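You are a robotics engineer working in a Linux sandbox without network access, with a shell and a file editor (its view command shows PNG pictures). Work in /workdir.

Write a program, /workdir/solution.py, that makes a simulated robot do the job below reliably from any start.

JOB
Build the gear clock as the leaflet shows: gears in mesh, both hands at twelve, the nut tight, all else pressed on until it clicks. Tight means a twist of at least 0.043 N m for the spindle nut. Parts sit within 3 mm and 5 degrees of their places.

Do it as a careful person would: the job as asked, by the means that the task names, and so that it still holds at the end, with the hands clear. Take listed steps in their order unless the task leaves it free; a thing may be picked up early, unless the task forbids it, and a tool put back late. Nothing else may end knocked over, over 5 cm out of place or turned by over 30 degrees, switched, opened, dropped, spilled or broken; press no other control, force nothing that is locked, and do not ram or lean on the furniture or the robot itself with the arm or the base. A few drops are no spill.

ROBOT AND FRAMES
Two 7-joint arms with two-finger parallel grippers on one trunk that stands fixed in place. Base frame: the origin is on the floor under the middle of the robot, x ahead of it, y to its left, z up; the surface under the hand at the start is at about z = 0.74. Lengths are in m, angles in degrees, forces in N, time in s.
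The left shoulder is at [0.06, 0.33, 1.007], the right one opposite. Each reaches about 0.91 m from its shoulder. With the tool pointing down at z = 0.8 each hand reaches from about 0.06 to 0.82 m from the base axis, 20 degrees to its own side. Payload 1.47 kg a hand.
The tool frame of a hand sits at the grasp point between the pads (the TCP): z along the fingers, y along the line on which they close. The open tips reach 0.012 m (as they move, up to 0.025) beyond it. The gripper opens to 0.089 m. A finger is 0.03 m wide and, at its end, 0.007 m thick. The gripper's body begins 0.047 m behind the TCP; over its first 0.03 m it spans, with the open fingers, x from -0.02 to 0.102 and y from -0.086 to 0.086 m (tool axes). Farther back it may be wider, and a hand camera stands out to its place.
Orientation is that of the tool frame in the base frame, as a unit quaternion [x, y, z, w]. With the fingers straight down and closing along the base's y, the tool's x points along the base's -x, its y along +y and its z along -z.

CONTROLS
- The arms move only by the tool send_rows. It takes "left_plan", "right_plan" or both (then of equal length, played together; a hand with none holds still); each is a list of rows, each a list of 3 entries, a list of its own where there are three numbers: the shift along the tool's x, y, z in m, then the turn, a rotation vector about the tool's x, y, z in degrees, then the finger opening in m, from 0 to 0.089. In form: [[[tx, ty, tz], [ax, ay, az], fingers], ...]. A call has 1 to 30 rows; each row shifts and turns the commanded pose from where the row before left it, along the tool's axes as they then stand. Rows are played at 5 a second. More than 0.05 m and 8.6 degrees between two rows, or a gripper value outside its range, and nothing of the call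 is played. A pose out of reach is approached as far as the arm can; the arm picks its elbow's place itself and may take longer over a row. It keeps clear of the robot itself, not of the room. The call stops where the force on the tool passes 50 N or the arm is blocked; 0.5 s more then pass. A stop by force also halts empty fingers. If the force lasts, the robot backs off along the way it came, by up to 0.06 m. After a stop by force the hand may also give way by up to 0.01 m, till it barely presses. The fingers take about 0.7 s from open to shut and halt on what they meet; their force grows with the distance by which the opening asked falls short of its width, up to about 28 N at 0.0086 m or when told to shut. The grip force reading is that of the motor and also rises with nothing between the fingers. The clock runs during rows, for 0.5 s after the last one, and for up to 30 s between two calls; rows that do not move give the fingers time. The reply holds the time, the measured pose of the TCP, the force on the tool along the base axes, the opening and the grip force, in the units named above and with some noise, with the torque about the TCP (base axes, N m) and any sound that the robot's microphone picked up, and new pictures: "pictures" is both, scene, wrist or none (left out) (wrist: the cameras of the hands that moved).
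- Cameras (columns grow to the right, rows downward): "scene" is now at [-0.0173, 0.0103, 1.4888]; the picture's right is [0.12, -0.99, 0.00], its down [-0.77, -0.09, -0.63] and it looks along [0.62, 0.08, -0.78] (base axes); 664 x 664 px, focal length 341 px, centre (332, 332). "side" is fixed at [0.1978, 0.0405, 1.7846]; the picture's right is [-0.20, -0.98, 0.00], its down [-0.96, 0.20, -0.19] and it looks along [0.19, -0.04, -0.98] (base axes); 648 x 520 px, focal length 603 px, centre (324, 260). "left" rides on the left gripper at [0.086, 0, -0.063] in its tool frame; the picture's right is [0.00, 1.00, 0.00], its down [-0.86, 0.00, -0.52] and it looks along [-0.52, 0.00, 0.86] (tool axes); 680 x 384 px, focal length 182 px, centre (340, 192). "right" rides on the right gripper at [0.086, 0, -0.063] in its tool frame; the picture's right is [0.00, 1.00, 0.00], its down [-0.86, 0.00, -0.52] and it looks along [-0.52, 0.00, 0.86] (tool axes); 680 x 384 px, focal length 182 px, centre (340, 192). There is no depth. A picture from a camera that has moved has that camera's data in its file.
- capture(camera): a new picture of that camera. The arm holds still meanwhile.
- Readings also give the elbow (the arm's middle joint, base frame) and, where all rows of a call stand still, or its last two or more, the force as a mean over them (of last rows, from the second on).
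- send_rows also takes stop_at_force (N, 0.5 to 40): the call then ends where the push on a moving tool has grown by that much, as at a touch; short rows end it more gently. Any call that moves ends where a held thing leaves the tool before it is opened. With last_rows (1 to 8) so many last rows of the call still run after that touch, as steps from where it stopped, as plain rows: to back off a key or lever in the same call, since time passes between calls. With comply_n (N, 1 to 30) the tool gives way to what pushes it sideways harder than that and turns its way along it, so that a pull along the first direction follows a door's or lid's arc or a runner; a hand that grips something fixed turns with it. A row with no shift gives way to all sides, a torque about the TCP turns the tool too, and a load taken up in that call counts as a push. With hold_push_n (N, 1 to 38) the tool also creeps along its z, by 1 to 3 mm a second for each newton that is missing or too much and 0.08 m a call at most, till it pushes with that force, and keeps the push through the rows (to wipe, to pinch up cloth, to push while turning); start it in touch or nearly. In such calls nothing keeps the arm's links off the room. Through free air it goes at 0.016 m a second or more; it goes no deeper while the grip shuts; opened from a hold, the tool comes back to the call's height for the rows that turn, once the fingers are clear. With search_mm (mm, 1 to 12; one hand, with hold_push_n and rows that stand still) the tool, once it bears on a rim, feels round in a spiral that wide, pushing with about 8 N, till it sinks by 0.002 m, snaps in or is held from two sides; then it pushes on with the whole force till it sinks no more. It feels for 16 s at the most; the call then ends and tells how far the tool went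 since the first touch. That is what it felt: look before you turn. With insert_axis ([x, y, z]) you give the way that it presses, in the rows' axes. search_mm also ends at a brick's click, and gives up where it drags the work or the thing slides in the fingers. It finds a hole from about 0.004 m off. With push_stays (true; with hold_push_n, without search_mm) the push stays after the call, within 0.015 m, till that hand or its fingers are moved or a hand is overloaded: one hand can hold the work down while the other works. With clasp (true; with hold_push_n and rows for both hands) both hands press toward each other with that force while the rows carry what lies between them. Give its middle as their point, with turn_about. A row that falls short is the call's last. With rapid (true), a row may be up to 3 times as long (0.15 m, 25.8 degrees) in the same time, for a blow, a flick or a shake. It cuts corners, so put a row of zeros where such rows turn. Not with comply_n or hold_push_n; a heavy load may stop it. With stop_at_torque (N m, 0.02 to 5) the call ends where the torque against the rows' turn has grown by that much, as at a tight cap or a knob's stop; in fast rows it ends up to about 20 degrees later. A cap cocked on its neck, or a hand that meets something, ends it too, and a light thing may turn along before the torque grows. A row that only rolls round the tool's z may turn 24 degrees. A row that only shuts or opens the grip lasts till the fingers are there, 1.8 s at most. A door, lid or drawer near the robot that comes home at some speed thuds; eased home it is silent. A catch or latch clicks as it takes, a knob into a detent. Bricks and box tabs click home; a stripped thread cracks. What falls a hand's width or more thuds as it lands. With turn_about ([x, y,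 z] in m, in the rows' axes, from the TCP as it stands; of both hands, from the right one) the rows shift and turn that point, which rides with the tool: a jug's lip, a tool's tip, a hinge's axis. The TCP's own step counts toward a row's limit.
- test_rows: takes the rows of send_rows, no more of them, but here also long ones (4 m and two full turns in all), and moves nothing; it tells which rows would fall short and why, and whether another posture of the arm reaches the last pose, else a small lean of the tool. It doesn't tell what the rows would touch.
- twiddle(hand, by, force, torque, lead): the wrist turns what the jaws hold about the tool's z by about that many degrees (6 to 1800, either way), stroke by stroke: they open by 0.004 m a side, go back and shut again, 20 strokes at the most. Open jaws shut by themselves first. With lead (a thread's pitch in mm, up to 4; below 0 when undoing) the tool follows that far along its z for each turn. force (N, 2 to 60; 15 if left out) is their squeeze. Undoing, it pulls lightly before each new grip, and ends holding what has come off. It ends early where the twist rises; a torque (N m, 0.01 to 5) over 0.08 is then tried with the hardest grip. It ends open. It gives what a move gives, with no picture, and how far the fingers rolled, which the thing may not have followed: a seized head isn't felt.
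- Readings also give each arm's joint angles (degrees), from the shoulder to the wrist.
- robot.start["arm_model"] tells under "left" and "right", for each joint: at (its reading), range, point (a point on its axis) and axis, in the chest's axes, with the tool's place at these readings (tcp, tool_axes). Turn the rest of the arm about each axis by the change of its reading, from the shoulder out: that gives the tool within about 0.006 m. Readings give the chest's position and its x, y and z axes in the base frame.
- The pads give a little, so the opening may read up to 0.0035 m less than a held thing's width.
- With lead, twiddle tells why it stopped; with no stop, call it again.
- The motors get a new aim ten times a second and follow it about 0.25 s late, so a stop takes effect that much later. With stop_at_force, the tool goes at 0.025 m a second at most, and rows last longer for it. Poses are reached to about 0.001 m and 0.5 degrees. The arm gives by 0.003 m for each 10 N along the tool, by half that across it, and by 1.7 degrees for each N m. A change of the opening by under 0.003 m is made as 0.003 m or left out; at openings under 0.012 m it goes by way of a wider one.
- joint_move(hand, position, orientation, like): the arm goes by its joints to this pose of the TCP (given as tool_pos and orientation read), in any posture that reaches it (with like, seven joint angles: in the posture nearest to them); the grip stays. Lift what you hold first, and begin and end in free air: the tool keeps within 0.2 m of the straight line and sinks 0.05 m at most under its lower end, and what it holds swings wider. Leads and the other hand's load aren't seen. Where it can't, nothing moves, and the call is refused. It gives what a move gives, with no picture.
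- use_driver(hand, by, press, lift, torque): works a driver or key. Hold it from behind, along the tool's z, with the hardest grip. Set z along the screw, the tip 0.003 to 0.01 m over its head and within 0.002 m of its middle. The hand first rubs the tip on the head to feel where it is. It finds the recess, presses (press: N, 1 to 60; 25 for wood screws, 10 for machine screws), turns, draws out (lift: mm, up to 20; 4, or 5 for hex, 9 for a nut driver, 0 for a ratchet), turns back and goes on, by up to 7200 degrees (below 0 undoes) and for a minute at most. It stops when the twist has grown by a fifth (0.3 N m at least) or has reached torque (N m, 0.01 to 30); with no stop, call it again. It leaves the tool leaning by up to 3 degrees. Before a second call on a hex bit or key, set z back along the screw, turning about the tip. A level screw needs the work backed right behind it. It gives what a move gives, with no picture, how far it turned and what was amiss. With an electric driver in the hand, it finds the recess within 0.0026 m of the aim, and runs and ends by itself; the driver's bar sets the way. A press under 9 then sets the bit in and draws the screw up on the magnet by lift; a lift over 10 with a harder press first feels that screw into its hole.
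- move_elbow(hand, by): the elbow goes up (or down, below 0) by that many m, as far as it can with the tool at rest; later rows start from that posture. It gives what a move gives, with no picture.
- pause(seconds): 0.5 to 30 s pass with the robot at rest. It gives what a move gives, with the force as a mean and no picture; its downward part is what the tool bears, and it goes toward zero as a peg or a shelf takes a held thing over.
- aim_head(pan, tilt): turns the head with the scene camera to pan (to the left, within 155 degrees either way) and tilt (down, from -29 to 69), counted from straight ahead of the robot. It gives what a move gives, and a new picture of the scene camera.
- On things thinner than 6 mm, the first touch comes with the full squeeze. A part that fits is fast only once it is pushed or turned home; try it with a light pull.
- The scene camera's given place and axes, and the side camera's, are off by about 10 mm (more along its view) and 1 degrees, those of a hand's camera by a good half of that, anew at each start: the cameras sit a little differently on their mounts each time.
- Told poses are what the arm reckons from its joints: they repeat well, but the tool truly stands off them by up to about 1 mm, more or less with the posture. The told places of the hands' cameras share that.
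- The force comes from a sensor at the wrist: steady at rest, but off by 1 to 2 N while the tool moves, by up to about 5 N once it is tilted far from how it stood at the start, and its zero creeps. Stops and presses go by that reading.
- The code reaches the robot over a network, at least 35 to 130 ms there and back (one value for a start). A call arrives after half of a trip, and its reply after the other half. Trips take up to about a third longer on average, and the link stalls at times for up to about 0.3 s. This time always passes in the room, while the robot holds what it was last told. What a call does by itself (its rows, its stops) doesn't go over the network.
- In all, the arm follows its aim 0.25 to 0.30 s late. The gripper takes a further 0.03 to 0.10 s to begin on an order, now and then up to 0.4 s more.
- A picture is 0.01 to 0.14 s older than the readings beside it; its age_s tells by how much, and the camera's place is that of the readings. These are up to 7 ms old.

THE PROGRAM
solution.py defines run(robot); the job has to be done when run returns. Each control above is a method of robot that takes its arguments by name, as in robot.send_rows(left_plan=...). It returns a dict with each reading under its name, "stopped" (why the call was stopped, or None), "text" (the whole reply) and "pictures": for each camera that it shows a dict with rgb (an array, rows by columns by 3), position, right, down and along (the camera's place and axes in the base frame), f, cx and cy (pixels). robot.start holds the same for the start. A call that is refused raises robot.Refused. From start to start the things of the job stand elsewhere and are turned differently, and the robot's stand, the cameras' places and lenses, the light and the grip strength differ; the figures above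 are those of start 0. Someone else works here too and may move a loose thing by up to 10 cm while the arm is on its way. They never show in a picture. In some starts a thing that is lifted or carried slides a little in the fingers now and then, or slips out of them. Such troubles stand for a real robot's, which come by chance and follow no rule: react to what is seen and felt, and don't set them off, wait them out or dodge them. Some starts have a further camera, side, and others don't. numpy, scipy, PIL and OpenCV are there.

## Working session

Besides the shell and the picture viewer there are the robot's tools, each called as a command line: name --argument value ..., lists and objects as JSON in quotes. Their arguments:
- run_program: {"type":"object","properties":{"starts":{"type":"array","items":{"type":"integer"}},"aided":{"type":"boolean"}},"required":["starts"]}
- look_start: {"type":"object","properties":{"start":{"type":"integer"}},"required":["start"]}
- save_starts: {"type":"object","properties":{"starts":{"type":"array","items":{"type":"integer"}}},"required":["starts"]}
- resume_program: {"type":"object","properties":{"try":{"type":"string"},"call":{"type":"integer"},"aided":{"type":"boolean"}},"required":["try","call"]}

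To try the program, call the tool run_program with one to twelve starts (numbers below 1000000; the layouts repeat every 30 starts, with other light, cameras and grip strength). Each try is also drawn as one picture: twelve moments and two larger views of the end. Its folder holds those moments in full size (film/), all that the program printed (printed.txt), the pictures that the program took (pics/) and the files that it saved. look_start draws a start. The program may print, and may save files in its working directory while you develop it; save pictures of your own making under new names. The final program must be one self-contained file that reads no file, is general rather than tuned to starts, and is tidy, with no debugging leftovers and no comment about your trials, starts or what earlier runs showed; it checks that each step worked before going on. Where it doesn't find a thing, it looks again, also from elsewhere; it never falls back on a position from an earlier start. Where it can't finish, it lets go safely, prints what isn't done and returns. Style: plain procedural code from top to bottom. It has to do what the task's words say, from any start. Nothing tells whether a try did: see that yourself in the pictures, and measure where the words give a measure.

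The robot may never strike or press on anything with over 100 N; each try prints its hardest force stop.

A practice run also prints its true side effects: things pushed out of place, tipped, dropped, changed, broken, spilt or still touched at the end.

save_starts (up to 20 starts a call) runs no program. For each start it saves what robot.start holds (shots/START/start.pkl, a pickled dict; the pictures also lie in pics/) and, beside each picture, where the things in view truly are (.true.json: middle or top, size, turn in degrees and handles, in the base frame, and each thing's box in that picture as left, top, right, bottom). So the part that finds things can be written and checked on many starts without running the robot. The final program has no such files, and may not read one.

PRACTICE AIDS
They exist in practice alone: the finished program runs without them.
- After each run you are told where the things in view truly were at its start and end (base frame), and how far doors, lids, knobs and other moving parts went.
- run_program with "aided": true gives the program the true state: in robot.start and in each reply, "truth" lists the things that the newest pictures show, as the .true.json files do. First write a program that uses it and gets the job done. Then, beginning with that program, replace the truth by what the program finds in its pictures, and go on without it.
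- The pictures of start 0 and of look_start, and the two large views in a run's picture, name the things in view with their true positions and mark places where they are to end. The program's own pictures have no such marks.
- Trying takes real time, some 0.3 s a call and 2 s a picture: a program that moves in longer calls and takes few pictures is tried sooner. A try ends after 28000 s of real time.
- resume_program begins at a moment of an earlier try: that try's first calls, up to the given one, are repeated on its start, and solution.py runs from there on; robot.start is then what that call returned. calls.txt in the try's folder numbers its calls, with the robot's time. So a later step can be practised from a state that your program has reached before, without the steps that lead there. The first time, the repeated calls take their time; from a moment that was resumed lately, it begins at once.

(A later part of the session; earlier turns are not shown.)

```bash
cd /workdir && cat src/80_fit.py
```

```text
# Fitting a part

def seat_yaw(job, arm, step, cost=0):
    """A yaw over a seat at which the fingers clear the axles and a further cost, given per yaw, is low."""
    seat = seat_of(job, step)
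    yaws = yaw_choices(arm, seat)
    axles = np.array([on_plaque(job.plaque, axle) for axle in AXLES if apart(axle, step.spot) > 1])
    room = apart(finger_prints(seat, yaws, step.part.width + 7)[:, :, None], axles).min((1, 2))
    return yaws[np.argmin(cost + 0.02 * abs(yaws - easy_yaw(arm, seat)) + np.clip(15 - room, 0, None))]


def carry_over_pin(job, arm, step):
    """Carries the held part to just over its pin, turned as it has to sit. Tells if it is still held."""
    yaws = yaw_choices(arm, seat_of(job, step))
    cramped = np.minimum(np.arange(len(yaws)), np.arange(len(yaws))[::-1]) < 4
    yaw = seat_yaw(job, arm, step, abs(turn_missing(job, step, yaws + arm.held[3])) + 6 * cramped)
    goal = tool_for(arm, seat_of(job, step, step.pin + 4), yaw)
    if travel(job, arm, goal, yaw) and holds(arm, step.part):
        lower(arm, goal[2], 4, 3)
        play(arm, [(STILL, STILL)])
    return holds(arm, step.part) and apart(arm.at, goal) < 4


def line_up(job, arm, step):
    """Measures the held part against the plaque in one picture and turns it right.

    Returns the TCP's place with the part on the pin's top, or None if the part or the plaque is lost.
    """
    refound = False
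    for _ in range(4):
        pose = in_hand(arm, arm.held)
        far = apart(pose, seat_of(job, step)) > 6 or pose[2] > job.plaque[2] + step.pin + 15
        if far and not carry_over_pin(job, arm, step):
            return None
        view = look(arm)
        if not track_plaque(job, view) and not refound:
            refound = refind_plaque(job, arm)
            if not refound:
                return None
            continue
        arm.held = fit_hold(view, arm, step.part)
        pose = in_hand(arm, arm.held)
        if apart(pose, seat_of(job, step)) <= 6:
            yaws = yaw_choices(arm, pose)
            yaw = np.clip(yaw_of(arm.axes) + turn_missing(job, step, pose[3]), yaws.min() - 6, yaws.max() + 6)
            go(arm, tool_for(arm, seat_of(job, step, step.pin + 2), yaw), yaw)
            return tool_for(arm, seat_of(job, step, step.pin), yaw_of(arm.axes))
    return None


def put_on_pin(job, arm, step):
    """Lowers the held part onto its pin, trying beside the aim while it lands on the pin's top. Tells if it went on."""
    arm.clicked = False
    for radius in (0.7, 1.2, 1.8):
        top = line_up(job, arm, step)
        if top is None:
            return False
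        for shift in [STILL] + [radius * spin(yaw_of(arm.axes) + angle)[:, 0] for angle in (180, 0, 120, 240, 60, 300)]:
            centre_on(arm, top + shift)
            bottom, zero = top[2] - step.pin + step.home - 2, arm.force[2]
            lower(arm, bottom, 3.5)
            sunk = top[2] - arm.at[2]
            log("  sunk", sunk, "foot", step.pin - sunk, "xy err", (spin(-yaw_of(arm.axes)) @ (arm.at - top))[:2])  #dev
            if not holds(arm, step.part):
                return False
            on_pin = sunk > (1.2 if step.part.fit == "screw" else 3)
            if not on_pin:
                glide(arm, arm.aim + 4 * UP, step=2, rest=3)
                on_pin = zero - arm.force[2] > 2.2
                log("  pull", zero - arm.force[2])  #dev
            elif step.part.fit != "screw" and step.pin - sunk > step.home + 2.5:
                lower(arm, bottom, 7)
                log("  pushed on: foot", step.pin - top[2] + arm.at[2])  #dev
            if on_pin:
                release(job, arm)
                return True
            if sunk < -1.5:
                arm.held[2] += sunk
                break
    return False


def look_at_seat(job, arm, step, turn=0):
    """A picture from over a seat that also updates the plaque's pose, or None."""
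    arm.opening = 60
    for refound in (False, True):
        seat = seat_of(job, step)
        yaws = yaw_choices(arm, seat)
        travel(job, arm, seat, np.clip(seat_yaw(job, arm, step) + turn * arm.side, yaws.min(), yaws.max()))
        view = look(arm)
        if track_plaque(job, view) or refound:
            return view
        if not refind_plaque(job, arm):
            break
    return None


def touch_top(job, arm, step):
    """Touches a part's top with the fingertips, either side of a pin that stands out. Returns its foot's height."""
    arm.opening = 0 if step.pin < step.home + step.part.height else step.part.width / 2 + 2.6
    top = seat_of(job, step, step.home + step.part.height + TIP)
    travel(job, arm, top, seat_yaw(job, arm, step))
    if not lower(arm, max(top[2] + 8, job.plaque[2] + step.pin + TIP + 3), 3, 3):
        centre_on(arm, top)
        lower(arm, top[2] - 6, 3)
    log("  touch: foot", tips_level(arm) - job.plaque[2] - step.part.height, "gap", arm.gap, arm.clicked)  #dev
    return tips_level(arm) - job.plaque[2] - step.part.height


def gear_turn(job, arm, step):
    """The turn that a gear on its axle lacks to mesh, or None if it isn't there."""
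    part = step.part
    for turn in (0, 35, 70):
        view = look_at_seat(job, arm, step, turn)
        if view is None:
            break
        view = brightened(view)
        poses = np.array([np.r_[seat_of(job, step, height), yaw] for height in np.arange(-1, 12, 1.5) + step.home
                          for yaw in np.arange(0, part.period, 3)])
        pose = poses[edge_scores(view, part.outline, poses, 0.7).argmax()]
        pose, score = fit_part(view, part, pose, 0, 0)
        log("  seen", score, pose[:3] - seat_of(job, step), "lacks", turn_missing(job, step, pose[3]))  #dev
        if score > 0.27:
            step.yaw = pose[3] - job.plaque[3]
            return turn_missing(job, step, pose[3])
    return None


def hand_turn(job, arm, step):
    """The turn that a hand on the spindle lacks to point at twelve, or None if it isn't seen."""
    blade = step.part.blade
    for turn in (0, 35, 70):
        view = look_at_seat(job, arm, step, turn)
        if view is None:
            break
        poses = np.array([np.r_[seat_of(job, step, step.home), yaw] for yaw in range(0, 360, 2)])
        pose = poses[edge_scores(view, blade, poses, 0.7).argmax()]
        pose, _ = fit_outline(lambda trial: [(view, trial)], blade, pose, [0.4, 0.4, 0.01, 5], [1.5, 1.2, 1.2], swell=0.5)
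        log("  blade", step.name, edge_scores(view, blade, pose), "lacks", turn_missing(job, step, pose[3]))  #dev
        if edge_scores(view, blade, pose) > 0.35:
            return turn_missing(job, step, pose[3])
    return None


def turn_on_pin(job, arm, step, foot, turn):
    """Grips a part on its pin, turns it and lets it down."""
    log("TURN on pin", turn)  #dev
    yaws = yaw_choices(arm, seat_of(job, step))
    turn = np.clip(turn, -np.ptp(yaws), np.ptp(yaws))
    yaw = seat_yaw(job, arm, step, abs((yaws + turn)[:, None] - yaws).min(1))
    goal = seat_of(job, step, foot + step.part.tips + TIP)
    arm.opening = step.part.width + 8
    travel(job, arm, goal, yaw)
    lower(arm, goal[2], 4, 2)
    centre_on(arm, goal)
    set_fingers(arm, 0)
    glide(arm, arm.aim, facing(yaw + turn), turn_step=4)
    lower(arm, arm.aim[2] - foot + step.home - 2, 3.5)
    release(job, arm)


def mesh(job, arm, step):
    """Checks by sight and touch that a gear is down on its axle, and turns it into mesh if it rides on its mate."""
    for wiggle in (0, 4, -4, 8, -8, 0):
        turn = gear_turn(job, arm, step)
        if turn is None:
            return False
        foot = touch_top(job, arm, step)
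        if abs(foot - step.home) < 1.4:
            return True
        turn_on_pin(job, arm, step, max(foot, step.home), turn + wiggle)
    return False


def is_on_pin(job, arm, step):
    return look_at_seat(job, arm, step) is not None and touch_top(job, arm, step) > step.home - 3.5


def click_on(job, arm, step):
    """Presses on a part until it clicks, giving way to the side so that the push stays straight."""
    for _ in range(3):
        if not is_on_pin(job, arm, step):
            return False
        if arm.clicked:
            return True
        play(arm, [(STILL, STILL)] * 2)
        start, zero = arm.aim, arm.force
        for _ in range(30):
            load = arm.force - zero
            if arm.clicked or load[2] > 38 or not glide(arm, arm.aim + np.r_[0.3 * load[:2], -1.5]):
                break
        log("  pressed", load, "foot", tips_level(arm) - job.plaque[2] - step.part.height, arm.clicked)  #dev
        glide(arm, start, step=5)
        if arm.clicked:
            return True
    return False


def set_to_twelve(job, arm, step):
    """Turns a hand on the spindle until it is seen to point at twelve."""
    for tolerance in (1.2, 1.2, 1.5, 2, 2.5, 3, 4):
        turn = hand_turn(job, arm, step)
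        if turn is None or abs(turn) < tolerance:
            return turn is not None
        turn_on_pin(job, arm, step, step.home, turn)
    return False


def twist_home(arm, last_yaw, zero):
    """Turns the held nut on in small steps while its twist rises. Returns the twist that it bore over three steps."""
    twists = [0, 0, 0]
    while len(twists) < 18 and yaw_of(arm.aim_axes) > last_yaw and min(twists[-3:]) < 0.07:
        glide(arm, arm.aim, facing(yaw_of(arm.aim_axes) - 2.5), rest=2)
        twists.append(arm.twist - zero)
        if len(twists) > 11 and max(twists[-3:]) < 0.02:
            break
    log("   twists", np.array(twists[3:]), arm.gap)  #dev
    return min(twists[-3:])


def tighten(job, arm, step):
    """Screws the nut down stroke by stroke. Tells if it is down and tight."""
    resisted = 0
    for stroke in range(50):
        arm.opening = step.part.width + 9
        if stroke % 5 == 0 or arm.aim[2] > job.plaque[2] + TRAVEL - 5:
            if look_at_seat(job, arm, step) is None:
                return False
            arm.opening = step.part.width + 9
            travel(job, arm, seat_of(job, step), yaw_choices(arm, seat_of(job, step)).max())
            lower(arm, job.plaque[2] + step.home + 3.5 + TIP, 4, 2)
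        grip = seat_of(job, step, step.home + 3.5 + TIP)
        yaws = yaw_choices(arm, grip)
        glide(arm, grip, facing(yaws.max()), turn_step=8.5, rest=2)
        centre_on(arm, grip)
        zero = arm.twist
        set_fingers(arm, 0)
        log("  stroke", stroke, "gap", arm.gap, "zero", zero, arm.twist, (arm.at - grip))  #dev
        if not holds(arm, step.part):
            release(job, arm)
            return False
        if resisted and twist_home(arm, yaws.min(), zero) > max(0.05, 0.075 - 0.006 * resisted):
            release(job, arm)
            if touch_top(job, arm, step) < step.home + 2.2:
                return True
            rise(job, arm)
            continue
        free = glide(arm, arm.aim, facing(yaws.min()), turn_step=7, stop_at_torque=0.04)
        resisted = 0 if free else resisted + 1
        if resisted: log("   resists", arm.twist - zero, yaw_of(arm.axes))  #dev
        set_fingers(arm, step.part.width + 9)
    return False


def fasten(job, arm, step):
    """Finishes a part that has been put on its pin. Tells if it is there and fast."""
    if step.part.fit == "mesh":
        return mesh(job, arm, step)
    if step.part.fit == "screw":
        return is_on_pin(job, arm, step) and tighten(job, arm, step)
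    return click_on(job, arm, step)


def bring_within_reach(job):
    """Draws the plaque nearer by an axle or the bare spindle while a seat that is still to fill lies too far off."""
    for _ in range(3):
        waiting = [step for step in job.steps if not step.done]
        seat = max((seat_of(job, step) for step in waiting), key=lambda point: stretch(handiest(job, point), point))
        excess = stretch(handiest(job, seat), seat) - REACH
        if excess < 5:
            return
        posts = [step for step in job.steps if step.name == "cap" or step.name == "hour hand" and not step.done]
        post = min(posts, key=lambda step: (min(stretch(arm, seat_of(job, step)) for arm in job.arms) > REACH + 10,
                                            apart(seat_of(job, step), seat)))
        arm = use(job, handiest(job, seat_of(job, post)))
        if look_at_seat(job, arm, post) is None:
            return
        grip = seat_of(job, post, 16 + TIP)
        arm.opening = 26
        log("DRAW plaque", post.spot, excess)  #dev
        if travel(job, arm, grip, seat_yaw(job, arm, post)) and not lower(arm, grip[2], 4, 2):
            set_fingers(arm, 0)
            glide(arm, arm.aim - [min(45, 1.3 * excess + 15), 0, 0], step=4, stop_at_force=25)
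            log("  drawn", arm.gap, arm.force, arm.stopped)  #dev
        release(job, arm)
        refind_plaque(job, arm)


def do_step(job, step):
    """Fetches a part and fits it, beginning anew when it is missed, lost or has to be set down."""
    shunned, duds, left_at, lost_at = [], [], None, None
    for _ in range(24):
        bring_within_reach(job)
        sight = find_part(job, step, left_at, lost_at, duds)
        if sight is None and not duds:
            return False
        if sight is None:
            duds = []
            continue
        arm, seat = job.arm, seat_of(job, step)
        arm.lost_at = None
        yaw, shift = choose_grip(job, arm, step, sight, shunned[-2:])
        higher = grasp(job, arm, sight, yaw, shift, 3 + 4 * min(len(shunned), 3))
        shunned = shunned + [yaw] if higher is None else []
        if higher is None:
            log("GRASP failed")  #dev
            left_at = sight.pose if len(shunned) > 1 else None
            if len(shunned) > 5:
                shunned, duds = [], duds + [sight.pose]
        elif sight.part.lean or higher > 3:
            left_at = take_to_dial(job, arm, sight, yaw, shift)
        elif not can_fit(job, arm, seat):
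            left_at = hand_over(job, arm, step, sight)
        elif put_on_pin(job, arm, step):
            if fasten(job, arm, step):
                return step.part.period != 360 or set_to_twelve(job, arm, step)
            log("FASTEN failed")  #dev
            left_at, arm.lost_at = None, seat
        elif holds(arm, step.part):
            left_at = arm.source
            put_down(job, arm, left_at, yaw)
        else:
            log("LOST", arm.gap, arm.lost_at)  #dev
            left_at, arm.lost_at = None, arm.at if arm.lost_at is None else arm.lost_at
            release(job, arm)
        lost_at = arm.lost_at
        if lost_at is not None or sight.part.lean:
            job.upset.add(step.name)
    return False


def make_job(robot):
    return SimpleNamespace(robot=robot, arms=[make_arm(robot, "left", 1), make_arm(robot, "right", -1)], arm=None,
                           plaque=np.array([500.0, 0, 759, 0]), steps=leaflet_steps(), viewpoints=list(VIEWPOINTS),
                           upset=set())


def build(job):
    for step in job.steps:
        if step.done: continue  #dev
        log("=====", step.name, "call", CALLS[0])  #dev
        step.done = do_step(job, step)
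        if not step.done:
            break
        if step is job.steps[-1]: [hand_turn(job, job.arm, s) for s in job.steps[12:14] if stretch(job.arm, seat_of(job, s)) < 700]  #dev


def run(robot):
    job = make_job(robot)
    try:
        if get_ready(job):
            build(job)
    except robot.Refused as refusal:
        print("The robot refused a move:", refusal)
    if job.arm is not None:
        if job.arm.held is not None:
            put_down(job, job.arm, job.arm.source, yaw_of(job.arm.axes))
        park(job, job.arm)
    missing = [step.name for step in job.steps if not step.done]
    print("Not done: " + ", ".join(missing) if missing else "The clock is built.")
```

```bash
cd /workdir && cat src/10_head.py src/15_parts.py src/50_motion.py
```

```text
"""Builds the gear clock. Lengths are in mm and angles in degrees; a pose is x, y, z and the turn about the vertical."""
from types import SimpleNamespace

import cv2
import numpy as np
from scipy.optimize import least_squares
from scipy.spatial.transform import Rotation

UP = np.array([0.0, 0.0, 1.0])
DOWN = np.diag([-1.0, 1.0, -1.0])
STILL = np.zeros(3)
TIP = 25.7  # how far the fingertips stand beyond the TCP when they hold a part
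GRIP_SHIFT = 0.6  # how far to the side of the TCP the squeezing fingers hold a part
TRAVEL = 75  # height of the TCP over the plaque at which a held part clears everything
REACH = 690  # horizontal distance from its shoulder up to which a hand works well
EDGE = 10.5  # how far from the fingers' middle a part is held that is to stand out at their edge


# Geometry

def spin(degrees):
    """Rotation matrices about the vertical."""
    c, s = np.cos(np.radians(degrees)), np.sin(np.radians(degrees))
    o = np.zeros_like(c)
    return np.stack([c, -s, o, s, c, o, o, o, o + 1], -1).reshape(np.shape(c) + (3, 3))


def turned(rotvec):
    return Rotation.from_rotvec(rotvec, degrees=True).as_matrix()


def turn_of(matrix):
    return Rotation.from_matrix(matrix).as_rotvec(degrees=True)


def unit(v):
    return v / (np.linalg.norm(v, axis=-1, keepdims=True) + 1e-12)


def bearing(v):
    return np.degrees(np.arctan2(v[1], v[0]))


def wrapped(angle, period=360):
    return (angle + period / 2) % period - period / 2


def apart(a, b):
    """The horizontal distance between points."""
    return np.linalg.norm(np.asarray(a)[..., :2] - np.asarray(b)[..., :2], axis=-1)


def with_height(point, height):
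    return np.r_[point[:2], height]


def placed(points, pose):
    """Points of a thing in the base frame."""
    return points @ np.swapaxes(spin(pose[..., 3]), -1, -2) + pose[..., None, :3]


def on_plaque(plaque, spot, height=0.0):
    return plaque[:3] + spin(plaque[3]) @ [spot[0], spot[1], height]


# Outlines of the things

def wall(points, normals, profile):
    """Outline of an upright wall: per point its outward normal and a rib of (inset, height) steps."""
    profile = np.array(list(profile) + [profile[-1]] * (6 - len(profile)), float)
    out = np.c_[unit(np.array(normals, float)), np.zeros(len(points))]
    foot = np.c_[points, np.zeros(len(points))]
    ribs = foot[:, None] - out[:, None] * profile[:, :1] + UP * profile[:, 1:]
    return np.concatenate([out[:, None], ribs], 1)


def ring(radius, profile, count, centre=(0, 0)):
    out = spin(np.arange(count) * 360 / count)[:, :2, 0]
    return wall(np.add(centre, radius * out), out, profile)


def edge(start, end, profile, count):
    """A straight wall whose outside lies to the right of the way from start to end."""
    way = np.subtract(end, start)
    points = start + way * (np.arange(count)[:, None] + 0.5) / count
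    return wall(points, [[way[1], -way[0]]] * count, profile)


def mirrored(corners, profile, counts):
    """Walls along a chain of corners and along its mirror image in the x axis."""
    walls = []
    for (ax, ay), (bx, by), count in zip(corners, corners[1:], counts):
        walls += [edge((bx, by), (ax, ay), profile, count), edge((ax, -ay), (bx, -by), profile, count)]
    return np.concatenate(walls)


def circles(radii, height):
    return np.concatenate([ring(radius, [(0, height)], 16)[:, 1] for radius in radii])


def dome(height, depth, radius):
    angles = np.radians([0, 20, 40, 60, 80])
    return [(0, 0)] + list(zip(radius * (1 - np.cos(angles)), height - depth + depth * np.sin(angles)))


def gear_outline(teeth):
    pitch = 1.5 * teeth
    tooth = mirrored([(pitch - 3, 1.9), (pitch - 0.5, 1.9), (pitch + 2.5, 0.65)], [(0, 0), (0, 3.5)], [1, 2])
    tip = edge((pitch + 2.5, -0.6), (pitch + 2.5, 0.6), [(0, 0), (0, 3.5)], 1)
    rim = [np.concatenate([tooth, tip]) @ spin(360 * k / teeth).T for k in range(teeth)]
    return np.concatenate(rim + [ring(7.7, [(0, 12.7)], 24), ring(3.1, [(0, 12.7)], 16)])


FLAT = [(0, 0)]
WARM = np.array([1, -0.5, -0.5])
DIAL = (-58, 4)
AXLES = [(42, 38), (80.6, 23.95), (77.3, -14), (42.95, -26.55)]
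PLAQUE = np.concatenate(
    [ring(59.35, [(0, 0), (0, 2.3)], 120, DIAL)] + [ring(8, [(0, 0), (0, 1.1)], 24, axle) for axle in AXLES]
    + [edge((-108, 80.45), (108, 80.45), FLAT, 70), edge((108, -80.45), (-108, -80.45), FLAT, 70),
       edge((120.55, 68), (120.55, -68), FLAT, 44), edge((-120.55, -68), (-120.55, 68), FLAT, 44)])
BARE_SPOTS = [(54, -58), (55, 64), (-103, -64), (-103, 68)]


def make_part(fit, outline, least, tone, period, width, height, radius, tips, ledge=0.0):
    """least: likeness that it must reach in a picture; period: turn after which it looks the same;
    width: finger gap on it; tips: fingertips over its foot in a grip; ledge: height of what lies under them."""
    return SimpleNamespace(fit=fit, outline=outline, least=least, tone=np.array(tone), period=period, width=width,
                           height=height, radius=radius, tips=tips, ledge=ledge, fallen=[], lean=0, petals=False)


def fallen_as(part, outline, period, height, lean):
    """A part in another posture; lean is the tilt that tips it onto its next face."""
    return SimpleNamespace(**{**vars(part), **dict(outline=outline, period=period, height=height, lean=lean, tips=2)})


def lying(part, side):
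    """Outline of a round piece of a part that lies with its foot toward +x. side: its heights and radii."""
    side = np.array([(part.height / 2 - height, radius) for height, radius in reversed(side)])
    corners = np.r_[[(side[0, 0], 0)], side, [(side[-1, 0], 0)]]
    counts = np.ceil(apart(corners[1:], corners[:-1]) * 6 / part.radius).astype(int)
    outline = mirrored(corners, [(inset * part.radius, 0) for inset in (0.4, 0.1, 0, 0, 0.1, 0.4)], counts)
    bulge = np.sqrt(np.clip(np.interp(outline[:, 1:, 0], *side.T) ** 2 - outline[:, 1:, 1] ** 2, 0, None))
    outline[:, 1:, 2] = part.radius + bulge * np.repeat([-1, 1], 3)
    return outline


def may_fall(part, *pieces):
    """Adds how a round part looks when it stands on its head and when it lies."""
    top = part.height
    on_head = np.concatenate([ring(pieces[0][0][1], [(0, top / 2), (0, top)], 40), ring(2.6, [(0, top)], 20)])
    part.fallen = [fallen_as(part, on_head, 0, top, 72),
                   fallen_as(part, np.concatenate([lying(part, side) for side in pieces]), 180, 2 * part.radius, 62)]
    return part


def gear(teeth, tone):
    return make_part("mesh", gear_outline(teeth), 0.24, tone, 360 / teeth, 15.7, 12.7, 1.5 * teeth + 2.5, 6, 3.7)


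def knob(fit, radius, profile, width, tone):
    part = make_part(fit, ring(radius, profile, 48), 0.33, tone, 0, width, profile[-1][1], radius, 2.5)
    return may_fall(part, [(height, radius - inset) for inset, height in profile])


def clock_hand(radius, bore, corners, counts):
    hub = np.concatenate([ring(radius, [(0, 0), (0, 8.8)], 40), ring(bore, [(0, 8.8)], 16)])
    blade = mirrored(corners, [(0, 0), (0, 1.2)], counts)
    part = make_part("click", np.concatenate([hub, blade]), 0.32, (-0.05, 0.2, -1.8), 360, 2 * radius, 9, radius, 2.8)
    part.blade = blade
    return part


def rose(tone):
    body = ring(13.1, [(0, 0), (0, 8.5), (-1.2, 11), (-1.2, 13)], 60)
    outline = np.concatenate([body, ring(1.2, [(0, 18.3)], 8), ring(5, [(0, 19.5)], 12)])
    part = make_part("click", outline, 0.2, tone, 0, 29, 21, 14.5, 6.5)
    part.petals = True
    return may_fall(part, [(0, 13.1), (8.3, 13.1)], [(11.5, 14), (15, 11), (19, 6)])


# Tones are logarithms of red to green, blue to green and green, relative to the dial's colour.
PARTS = {
    "brass gear": gear(16, (0.15, -0.45, -0.35)),
    "silver gear": gear(11, (-0.06, 0.16, -0.25)),
    "copper gear": gear(14, (0.46, -0.25, -0.88)),
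    "black gear": gear(10, (-0.05, 0.17, -1.2)),
    "cap": knob("click", 6.4, dome(12.2, 3.9, 6.4), 12.9, (0.66, 0.16, -1.15)),
    "pearl": knob("click", 6.05, dome(14.1, 5.9, 6.05), 11.7, (0.03, 0.08, -0.3)),
    "hour hand": clock_hand(8.45, 4.3, [(9, 1.25), (16, 1.25), (20, 5), (29, 0)], [4, 4, 7]),
    "minute hand": clock_hand(6.95, 3.25, [(8, 1.25), (26, 1.25), (30, 3), (39, 0)], [10, 3, 6]),
    "nut": knob("screw", 6.9, dome(14.4, 6.9, 6.9), 13.7, (0.2, -0.45, -0.55)),
    "cream rose": rose((0.06, -0.02, -0.58)),
    "pink rose": rose((0.39, 0.15, -0.95)),
    "brown rose": rose((0.38, -0.14, -1.45)),
    "teal rose": rose((-0.47, 0.11, -0.88)),
}
TRAY_DEPTH, TABLE_DEPTH, DIAL_HEIGHT = 12.7, 18.7, 2.3


def make_step(name, spot, pin, home):
    """spot: place on the plaque; pin: height of the pin there; home: height of the part's foot when it is home."""
    return SimpleNamespace(name=name, part=PARTS[name], spot=np.array(spot), pin=pin, home=home,
                           mate=None, yaw=None, done=False)


def leaflet_steps():
    steps = [make_step(name + " gear", axle, 20.3, 1.2)
             for name, axle in zip(("brass", "silver", "copper", "black"), AXLES)]
    for before, step in zip(steps, steps[1:]):
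        step.mate = before
    steps += [make_step("cap", axle, 20.3, 14.7) for axle in AXLES]
    steps += [make_step("pearl", DIAL + 47 * spin(angle)[:2, 0], 7.8, 2.3) for angle in (90, 0, -90, 180)]
    steps += [make_step(name, DIAL, 30, home) for name, home in (("hour hand", 4), ("minute hand", 13.3), ("nut", 23))]
    roses = ("cream", (-1, 64)), ("pink", (102, 56.3)), ("brown", (102, -55.8)), ("teal", (6, -61))
    return steps + [make_step(name + " rose", spot, 5.5, 0) for name, spot in roses]


# Moving an arm

def make_arm(robot, name, side):
    arm = SimpleNamespace(robot=robot, name=name, side=side, shoulder=np.array([60, 330 * side]), mount=np.zeros(6),
                          white=None, park=None, held=None, source=None, lost_at=None, clicked=False)
    read(arm, robot.start)
    arm.aim, arm.aim_axes, arm.opening = arm.at, arm.axes, min(arm.gap, 89)
    return arm


def read(arm, reply):
    """Takes the arm's readings from a reply."""
    arm.at = 1000 * np.array(reply[arm.name + "_tool_pos"])
    arm.axes = Rotation.from_quat(reply[arm.name + "_orientation"]).as_matrix()
    arm.gap = 1000 * reply[arm.name + "_finger_gap"]
    arm.force = np.array(reply[arm.name + "_force"])
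    arm.twist = reply[arm.name + "_moment"][2]
    arm.joints = reply[arm.name + "_joint angles"]
    arm.elbow = 1000 * np.array(reply[arm.name + "_elbow"])
    arm.stopped = reply.get("stopped")
    arm.clicked |= "snap" in str(reply.get("heard"))
    if "left the tool" in str(arm.stopped):
        arm.lost_at = arm.at
    if reply.get("heard") or (arm.stopped and "as much as was asked" not in arm.stopped): log("   !!", reply.get("heard"), arm.stopped)  #dev


def play(arm, rows, **options):
    plan = [[(shift / 1000).tolist(), turn.tolist(), arm.opening / 1000] for shift, turn in rows]
    read(arm, arm.robot.send_rows(**{arm.name + "_plan": plan}, **options))


def facing(yaw):
    """Tool axes with the fingers straight down; at yaw 0 the camera is on the robot's side."""
    return spin(yaw) @ DOWN


def yaw_of(axes):
    return bearing(-axes[:, 0])


def glide(arm, goal, axes=None, step=40, turn_step=8, rest=1, **options):
    """Moves the tool on a straight line and keeps track of the commanded pose. Tells if it ran to the end."""
    start, start_axes = arm.aim, arm.aim_axes
    way = np.asarray(goal, float) - start
    turn = STILL if axes is None else turn_of(start_axes.T @ axes)
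    count = max(1, int(np.ceil(max(np.linalg.norm(way) / step, np.linalg.norm(turn) / turn_step))))
    rows = [((start_axes @ turned(turn * i / count)).T @ way / count, turn / count) for i in range(count)]
    rows += [(STILL, STILL)] * rest
    share = 1
    for first in range(0, len(rows), 30):
        play(arm, rows[first:first + 30], **options)
        if arm.stopped and "row's line" not in arm.stopped:
            arm.aim, arm.aim_axes = arm.at, arm.axes
            return False
        if arm.stopped:
            whole, done = np.r_[way, turn], np.r_[arm.at - start, turn_of(start_axes.T @ arm.axes)]
            share = np.clip(done @ whole / (whole @ whole + 1e-9), -1, 1)
            break
    arm.aim, arm.aim_axes = start + share * way, start_axes @ turned(share * turn)
    return not arm.stopped


def go(arm, goal, yaw=None):
    """Moves through free air, by the short way round the robot's side. Tells if the tool got there."""
    axes = arm.aim_axes if yaw is None else facing(yaw)
    if yaw is not None and abs(yaw - yaw_of(arm.aim_axes)) > 170:
        glide(arm, (arm.aim + goal) / 2, facing((yaw + yaw_of(arm.aim_axes)) / 2), rest=0)
    for _ in range(3):
        glide(arm, goal, axes, step=40 if arm.held is None else 18)
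        miss = turn_of(axes.T @ arm.axes)
        if np.linalg.norm(arm.at - goal) < 3 and np.linalg.norm(miss) < 2:
            arm.aim, arm.aim_axes = arm.aim + 0.3 * (arm.at - arm.aim), arm.aim_axes @ turned(0.3 * miss)
            return True
        log("   go short", arm.name, goal, arm.at, miss, arm.joints)  #dev
        play(arm, [(STILL, STILL)] * 3)
        arm.aim, arm.aim_axes = arm.at, arm.axes
    return False


def centre_on(arm, goal):
    """Nudges the tool until it is read to stand over a point."""
    for _ in range(4):
        if apart(goal, arm.at) < 0.35:
            break
        glide(arm, arm.aim + 0.8 * np.r_[(goal - arm.at)[:2], 0])


def set_fingers(arm, opening):
    arm.opening = opening
    play(arm, [(STILL, STILL)] * 2)


def lower(arm, level, force, step=1):
    """Goes straight down to a height, or until the push has grown by a force. Tells if it met something."""
    return not glide(arm, with_height(arm.aim, level), step=step, rest=0, stop_at_force=force)


def tips_level(arm):
    return arm.at[2] - tip_length(arm.gap)


def look(arm):
    view = make_view(arm.robot.capture(camera=arm.name)["pictures"][arm.name], arm.mount)
    log("  at", arm.at.tolist() + [yaw_of(arm.axes), arm.gap], "lean", elbow_lean(arm))  #dev
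    return hide_fingers(dict(view, white=arm.white), arm.at, arm.axes, arm.gap)


def within_reach(arm, point, reach):
    """The point, drawn toward the shoulder if it lies farther from it than the reach."""
    way = point[:2] - arm.shoulder
    return np.r_[arm.shoulder + unit(way) * min(np.linalg.norm(way), reach), point[2]]


def yaw_choices(arm, point):
    """The yaws that the wrist allows over a point with the camera not beyond it."""
    return arm.side * np.arange(arm.side * bearing(point[:2] - arm.shoulder) + 20, 121)


def easy_yaw(arm, point):
    """A yaw that keeps the camera on the robot's side and the wrist away from its limit."""
    return arm.side * max(0, arm.side * bearing(point[:2] - arm.shoulder) + 40)


def elbow_lean(arm):
    """How far the elbow stands to the side of the line from the shoulder to the tool."""
    return (spin(-bearing(arm.at[:2] - arm.shoulder)) @ (arm.elbow - with_height(arm.shoulder, 0)))[1]


def raise_elbow(arm):
    before = arm.at, elbow_lean(arm), arm.joints  #dev
    read(arm, arm.robot.move_elbow(hand=arm.name, by=0.15))
    arm.aim, arm.aim_axes = arm.at, arm.axes
    log("  elbow", arm.name, "moved", arm.at - before[0], "lean", before[1], elbow_lean(arm), before[2], arm.joints)  #dev


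def unwind(arm, place):
    """Draws the arm back to a place, in a posture with the elbow up and room to turn the wrist."""
    yaw = easy_yaw(arm, place)
    if arm.joints[6] < 0:
        go(arm, arm.aim, yaw)
        raise_elbow(arm)
        go(arm, place, yaw)
    else:
        go(arm, place, -40 * arm.side)
    log("before", arm.at, arm.joints)  #dev
    read(arm, arm.robot.joint_move(hand=arm.name, position=(place / 1000).tolist(),
                                   orientation=Rotation.from_matrix(facing(yaw)).as_quat().tolist(),
                                   like=[bearing(place[:2] - arm.shoulder) * -arm.side, -40, 0, 148, 0, 70, -135]))
    arm.aim, arm.aim_axes = arm.at, arm.axes
    log("unwound", arm.at, arm.joints)  #dev
```

```bash
cd /workdir && cat src/60_ready.py src/65_search.py src/30_plaque.py; cat build.py dev/res.py dev/odd.sh dev/brief.sh
```

```text
# Getting ready

def rise(job, arm):
    if arm.aim[2] < job.plaque[2] + TRAVEL - 3:
        go(arm, with_height(arm.aim, job.plaque[2] + TRAVEL))


def travel(job, arm, point, yaw, height=TRAVEL):
    """Goes over a point by a way that clears everything. Tells if the tool got there."""
    rise(job, arm)
    if arm.held is None and abs(elbow_lean(arm)) > 90:
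        raise_elbow(arm)
    return go(arm, with_height(point, job.plaque[2] + height), yaw)


def park(job, arm):
    travel(job, arm, arm.park, easy_yaw(arm, arm.park), 220)


def use(job, arm):
    """Gives an arm the room to work."""
    if job.arm is not None and job.arm is not arm:
        park(job, job.arm)
    job.arm = arm
    return arm


def stretch(arm, *points):
    return max(apart(arm.shoulder, point) for point in points)


def handiest(job, *points):
    return min(job.arms, key=lambda arm: stretch(arm, *points))


def reaches(job, arm, points, reach=REACH):
    """Tells if points lie within an arm's reach and clear of the other arm's parking place."""
    other = next(one for one in job.arms if one is not arm)
    return (apart(points, arm.shoulder) < reach) & (apart(points, other.park) > 200)


def spot_with_head(job, picture):
    pose = spot_plaque(make_view(picture), with_height(np.array([500, 0]), job.plaque[2]), 300)
    if pose is not None:
        job.plaque = pose
    return pose is not None


def search_with_head(job):
    """Looks for the plaque with the head's camera in several directions."""
    if job.arm is not None:
        park(job, job.arm)
    return any(spot_with_head(job, job.robot.aim_head(pan=pan, tilt=52)["pictures"]["scene"]) for pan in (0, 25, -25))


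def track_plaque(job, view):
    """Updates the plaque's pose if a picture shows it about where it was."""
    pose = fit_plaque(view, job.plaque, [3, 3, 1, 1], [6, 4, 3, 2, 1.5, 1.5], 72)
    if pose is None or apart(pose, job.plaque) > 3 or abs(pose[3] - job.plaque[3]) > 1:
        return False
    job.plaque = pose
    return True


def refind_plaque(job, arm):
    """Looks for a plaque that is no longer where it was."""
    log("REFIND plaque")  #dev
    for turn in (0, 40, 70):
        place = within_reach(arm, job.plaque, 640)
        travel(job, arm, place, easy_yaw(arm, place) + turn * arm.side, 150)
        pose = see_plaque(look(arm), job.plaque[:3], 1)
        if pose is not None:
            job.plaque = pose
            return True
        if turn:
            search_with_head(job)
    return False


def calibrate(job, arm):
    """Learns how the hand's camera sits on its mount, from pictures of the plaque and a touch on it."""
    arm.opening, arm.mount, sightings = 89, np.zeros(6), []
    for x, y, height, yaw in ((0, 0, 150, 20), (-30, 60, 150, 70), (0, -50, 150, 120),
                              (-20, 50, 75, 120), (10, -40, 75, 70), (30, 40, 75, 20)):
        travel(job, arm, within_reach(arm, job.plaque[:3] + [x, y * arm.side, 0], 650), yaw * arm.side, height)
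        view = look(arm)
        pose = see_plaque(view, job.plaque[:3], 8)
        if pose is not None:
            sightings.append((view, pose))
            job.plaque = np.r_[pose[:2], job.plaque[2], pose[3]]
    if len(sightings) < 5:
        return False
    plaque, _, agreed = fit_mount(sightings, job.plaque[2])
    if not agreed:
        return False
    spot = min((on_plaque(plaque, spot) for spot in BARE_SPOTS), key=lambda point: stretch(arm, point))
    arm.opening = 0
    travel(job, arm, spot, easy_yaw(arm, spot))
    lower(arm, plaque[2] + TIP + 10, 3, 3)
    touched = lower(arm, plaque[2] + TIP - 10, 3)
    level = tips_level(arm)
    log("touch", touched, arm.at, level)  #dev
    rise(job, arm)
    if not touched:
        return False
    job.plaque, arm.mount, agreed = fit_mount(sightings, level)
    arm.white = tone_at(sightings[0][0], on_plaque(job.plaque, DIAL) + circles([22, 28], DIAL_HEIGHT))
    log("RESULT", arm.name, job.plaque.tolist() + arm.mount.tolist() + arm.white.tolist())  #dev
    return agreed and track_plaque(job, look(arm))


def get_ready(job):
    seen = spot_with_head(job, job.robot.start["pictures"]["scene"])
    for arm in job.arms:
        arm.park = np.array([350, job.plaque[1] + 470 * arm.side, job.plaque[2] + 220])
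        unwind(arm, arm.park)
    if not seen and not search_with_head(job):
        return False
    for arm in reversed(job.arms):
        for _ in range(4):
            if calibrate(job, use(job, arm)):
                break
            search_with_head(job)
        else:
            return False
    return True


# Searching for a part

VIEWPOINTS = [(0, 270), (0, -270), (0, 60), (0, -60), (-90, 170), (-90, -170), (70, 220), (70, -220),
              (-70, 380), (-70, -380), (70, 390), (70, -390), (-120, 0)]


def seat_of(job, step, height=0.0):
    return on_plaque(job.plaque, step.spot, height)


def can_fit(job, arm, seat):
    return stretch(arm, seat) < REACH or arm is handiest(job, seat)


def arm_for(job, point, seat):
    """The arm that reaches both a part and its seat, else the one that is nearer to the part."""
    arms = [arm for arm in job.arms if can_fit(job, arm, seat) and reaches(job, arm, point)]
    return min(arms, key=lambda arm: (max(stretch(arm, point, seat), REACH - 40), arm is not job.arm),
               default=handiest(job, point))


def loose_parts(job, view, part, centre, half, wary=False):
    fitted = [(seat_of(job, step, step.home + step.part.height / 2), step.part.width / 2 if wary else step.part.radius)
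              for step in job.steps if step.done]
    return spot_parts(view, job.plaque, part, centre, half, fitted, wary)


def look_closely(job, step, sight):
    """Looks at a part with the fingers over it, following it if it has moved and turning the hand if it shows poorly.

    Returns the sighting, or None.
    """
    for turn in (0, 40, 80):
        arm = use(job, arm_for(job, sight.pose, seat_of(job, step)))
        arm.opening = step.part.width + 12
        place = within_reach(arm, sight.pose, REACH + 15)
        travel(job, arm, place, arm.side * min(120, abs(easy_yaw(arm, place)) + turn))
        sights = loose_parts(job, look(arm), step.part, place, 110)
        near = [seen for seen in sights if apart(seen.pose, place) < 20]
        if near and near[0].score > step.part.least + 0.1 * (turn < 80):
            return near[0]
        if sights and turn == 40:
            sight = min(sights, key=lambda seen: apart(seen.pose, place))
        log("  look again", turn)  #dev
    return None


def look_down(job, arm, point, ahead):
    """A close picture with the fingers so far beyond a point, as the reach and the leaflet allow."""
    yaws = yaw_choices(arm, point)
    wanted = point[:3] + ahead * spin(yaws)[..., 0]
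    places = np.array([within_reach(arm, place, REACH) for place in wanted])
    places[:, 0] = np.minimum(places[:, 0], job.plaque[0] + 100)
    best = np.argmin(apart(places, wanted) + 0.2 * abs(yaws - easy_yaw(arm, point)))
    arm.opening = 89
    travel(job, arm, places[best], yaws[best])
    glide(arm, with_height(arm.aim, job.plaque[2] + 54), step=11, rest=2)
    return look(arm)


def examine(job, step, points, checked):
    """Looks from straight above at points where the part may be, until it is found upright or fallen."""
    for point in points:
        if any(apart(point, other) < 6 for other in checked):
            continue
        checked.append(point)
        arm = use(job, arm_for(job, point, seat_of(job, step)))
        sight = identify(look_down(job, arm, point, 80), job.plaque, step.part, point[:3])
        if sight is not None:
            return sight
    return None


def search_near(job, step, point, checked):
    """Searches around a point for a part that may have fallen."""
    for ahead in (45, -20):
        view = look_down(job, use(job, arm_for(job, point, seat_of(job, step))), point, ahead)
        sights = loose_parts(job, view, step.part, point, 110, True)
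        sights.sort(key=lambda seen: apart(seen.pose, point) - 200 * seen.score)
        sight = examine(job, step, [seen.pose for seen in sights[:3]], checked)
        if sight is not None:
            return sight
    return None


def search(job, step, wary, checked):
    """Searches from one viewpoint after another; when wary, also for a fallen part."""
    seat = seat_of(job, step)
    for viewpoint in list(job.viewpoints):
        place = job.plaque[:3] + [*viewpoint, 0]
        arm = use(job, handiest(job, place))
        arm.opening = 89
        log("  survey", viewpoint, arm.name, "WARY" * wary)  #dev
        travel(job, arm, within_reach(arm, place, 660), easy_yaw(arm, place), 140)
        sights = [seen for seen in loose_parts(job, look(arm), step.part, arm.at, 150, wary)
                  if all(apart(seen.pose, point) > 6 for point in checked)][:4]
        if wary:
            sight = examine(job, step, [seen.pose for seen in sights], checked)
        else:
            sights.sort(key=lambda seen: not can_fit(job, arm_for(job, seen.pose, seat), seat))
            sight = next(filter(None, (look_closely(job, step, seen) for seen in sights)), None)
        if sight is not None:
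            job.viewpoints.sort(key=lambda other: other != viewpoint)
            return sight
    return None


def find_part(job, step, left_at, lost_at, duds):
    """Looks where the part was left or lost, then everywhere: warily first if one of its kind may have fallen.

    duds: places where what was taken for it could not be picked up.
    """
    checked, wary, lead = list(duds), step.name in job.upset, left_at if lost_at is None else lost_at
    return (left_at is not None and examine(job, step, [left_at], checked)
            or lead is not None and search_near(job, step, lead, checked)
            or search(job, step, wary, checked) or search(job, step, not wary, list(duds)) or None)


# Seeing the plaque

def spot_plaque(view, centre, half):
    """The rough pose of a teal board with a pale dial near a point, or None."""
    grid = level_grid(centre, half + 160, 4)
    pixels = project(view, grid)
    colours = sample(view["rgb"], pixels)
    seen = in_picture(view, pixels)
    teal = np.log((colours[..., 1:].min(-1) + 15) / (colours[..., 0] + 15))
    warm, cold = np.percentile(teal[seen], [10, 99])
    teal = (np.clip((teal - 0.35 * warm - 0.65 * cold) / (0.15 * (cold - warm)), -1, 1) * seen).astype(np.float32)
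    best, pose = 0.9, None
    for yaw in range(0, 360, 4):
        local = level_grid(STILL, 160, 4) @ spin(yaw)
        beyond = (abs(local[..., :2]) - [125, 85]).max(-1)
        dial = apart(local, DIAL) < 59
        board, fringe = (beyond < 0) & ~dial, (beyond > 0) & (beyond < 16)
        pattern = board / board.sum() - dial / dial.sum() / 2 - fringe / fringe.sum() / 2
        scores = cv2.matchTemplate(teal, pattern.astype(np.float32), cv2.TM_CCORR)
        if scores.max() > best:
            row, column = np.unravel_index(scores.argmax(), scores.shape)
            best, pose = scores.max(), np.r_[grid[row + 40, column + 40], yaw]
    log("spot", best, pose)  #dev
    return pose


def fit_plaque(view, guess, spread, reaches, least):
    """The plaque's pose from its dial, washers and border, or None if too few of their points fit."""
    pose, fitting = fit_outline(lambda trial: [(view, trial)], PLAQUE, guess, spread, reaches, WARM)
    normals = PLAQUE[fitting[0], 0, :2]
    log("  plaque", pose, fitting[0, :120].sum(), fitting[0, 120:216].sum(), fitting[0, 216:].sum(), np.linalg.eigvalsh(normals.T @ normals)[0])  #dev
    return pose if len(normals) >= least and np.linalg.eigvalsh(normals.T @ normals)[0] > least / 4 else None


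def see_plaque(view, near, height_spread):
    """Finds the plaque afresh in a picture of a hand's camera."""
    pose = spot_plaque(view, near, 120)
    if pose is None:
        return None
    return fit_plaque(view, pose, [8, 8, height_spread, 4], [10, 8, 6, 4, 3, 2, 1.5, 1.5], 100)


def fit_mount(sightings, height):
    """The plaque's pose and the camera's error on its mount, from (view, pose as seen) pairs."""
    corners = np.array([[x, y, 0] for x in (-90, 0, 90) for y in (-60, 0, 60)])
    prior = np.r_[sightings[0][1][:2], height, sightings[0][1][3], np.zeros(6)]
    spread = np.array([30, 30, 0.01, 5, 6, 6, 6, 0.7, 0.7, 0.7])

    def scene(trial):
        return [(mounted(view, trial[4:]), trial[:4]) for view, _ in sightings]

    def misses(trial):
        gaps = [(placed(corners, pose) - view["eye"]) @ view["axes"] - (placed(corners, seen) - old["eye"]) @ old["axes"]
                for (view, pose), (old, seen) in zip(scene(trial), sightings)]
        return np.r_[np.ravel(gaps), (trial - prior) / spread]

    rough = least_squares(misses, prior, loss="soft_l1").x
    values, fitting = fit_outline(scene, PLAQUE, rough, spread, [4, 3, 2, 1.5, 1.5, 1.2], WARM, prior)
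    log("mount", rough, values, fitting.sum(1))  #dev
    return values[:4], values[4:], fitting.sum(1).min() > 100
import sys,glob
fs=sorted(glob.glob('/workdir/src/*.py'))
final='final' in sys.argv
t=''
for f in fs:
    t+=open(f).read()
    if f.endswith('10_head.py') and not final: t+=open('/workdir/dev/log.py').read()
if final: t=''.join(l for l in t.splitlines(True) if not l.rstrip().endswith('#dev'))
else:
    t+='\n\n_run=run\ndef run(robot):\n    import traceback\n    try: _run(Counted(robot))\n    except Exception: log(traceback.format_exc()); raise\n'
    for a in sys.argv[1:]: t+=open(a).read()
open('/workdir/solution.py','w').write(t); compile(t,'s','exec'); print(len(t.splitlines()),'lines')
"""res.py RUN CALL [body.py]: builds a solution.py that goes on from that call of that run."""
import sys,re,subprocess,numpy as np,os
run,call=sys.argv[1],int(sys.argv[2]); L=open(f'/workdir/runs/{run}/log.txt').read().splitlines()
res={}; plaque=None; idx=-1; arm='left'
for l in L:
    m=re.match(r'  \[pic (\d+) (\w+)',l)
    if m:
        if int(m.group(1))>call: break
        arm=m.group(2)
    if l.startswith('====='):
        if int(l.split()[-1])>call: break
        idx+=1
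    if l.startswith('RESULT'): res[l.split()[1]]=eval(l[l.index('['):])
    if l.startswith('  plaque') and float(l.split()[-1])>25: plaque=[float(x) for x in re.search(r'\[(.*?)\]',l).group(1).split()]
body=open(sys.argv[3]).read() if len(sys.argv)>3 else 'def body(job):\n    build(job)\n'
open('/workdir/dev/x_res.py','w').write(f'''
{body}
def run(robot):
    import traceback
    robot=Counted(robot); CALLS[0]={call}
    job=make_job(robot); job.plaque=np.array({plaque}); res={res}
    for arm in job.arms:
        arm.mount=np.array(res[arm.name][4:10]); arm.white=np.array(res[arm.name][10:]); log("RESULT",arm.name,res[arm.name])
        if arm.name=="{arm}": job.arm=arm
        arm.park=np.array([350,job.plaque[1]+470*arm.side,job.plaque[2]+220])
    for s in job.steps[:{idx}]: s.done=True; s.yaw=0
    job.index={idx}
    try: body(job)
    except Exception: log(traceback.format_exc()); raise
''')
os.chdir('/workdir'); subprocess.run(['python3','build.py','dev/x_res.py']); print('step',idx,arm,plaque)
#!/bin/bash
# odd events of runs, at most 6 lines a step
for d in "$@"; do for r in /workdir/runs/$d*; do r=$(basename $r); echo "## $r $(head -1 /workdir/runs/$r/printed.txt | cut -c1-60)"; grep "=====\|LOST\|failed\|REFIND\|TURN\|PUT\|short\|!! None st\|crack\|thud\|TIP OVER\|DRAW\|look again\|TEST DROP\|Error" /workdir/runs/$r/log.txt | grep -v "torque grew" | sed -e 's/; the commanded.*//' -e 's/None stopped//' | awk -v M=${M:-5} '/=====/{if(n>M)print "   ... "n; h=$0; n=0; next}{if(h!=""){print h; h=""} n++; if(n<=M)print}END{if(n>M)print "   ... "n}' | cut -c1-${W:-80}; done; done
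#!/bin/bash
sed -n '/=====/,$p' /workdir/runs/$1/log.txt | grep -v "^spot\|\[pic\|^  at\|  plaque\|spotted\|^ *File\|rejected" | sed -e 's/stopped in row.*asked.*/(stop)/' | cut -c1-150
```

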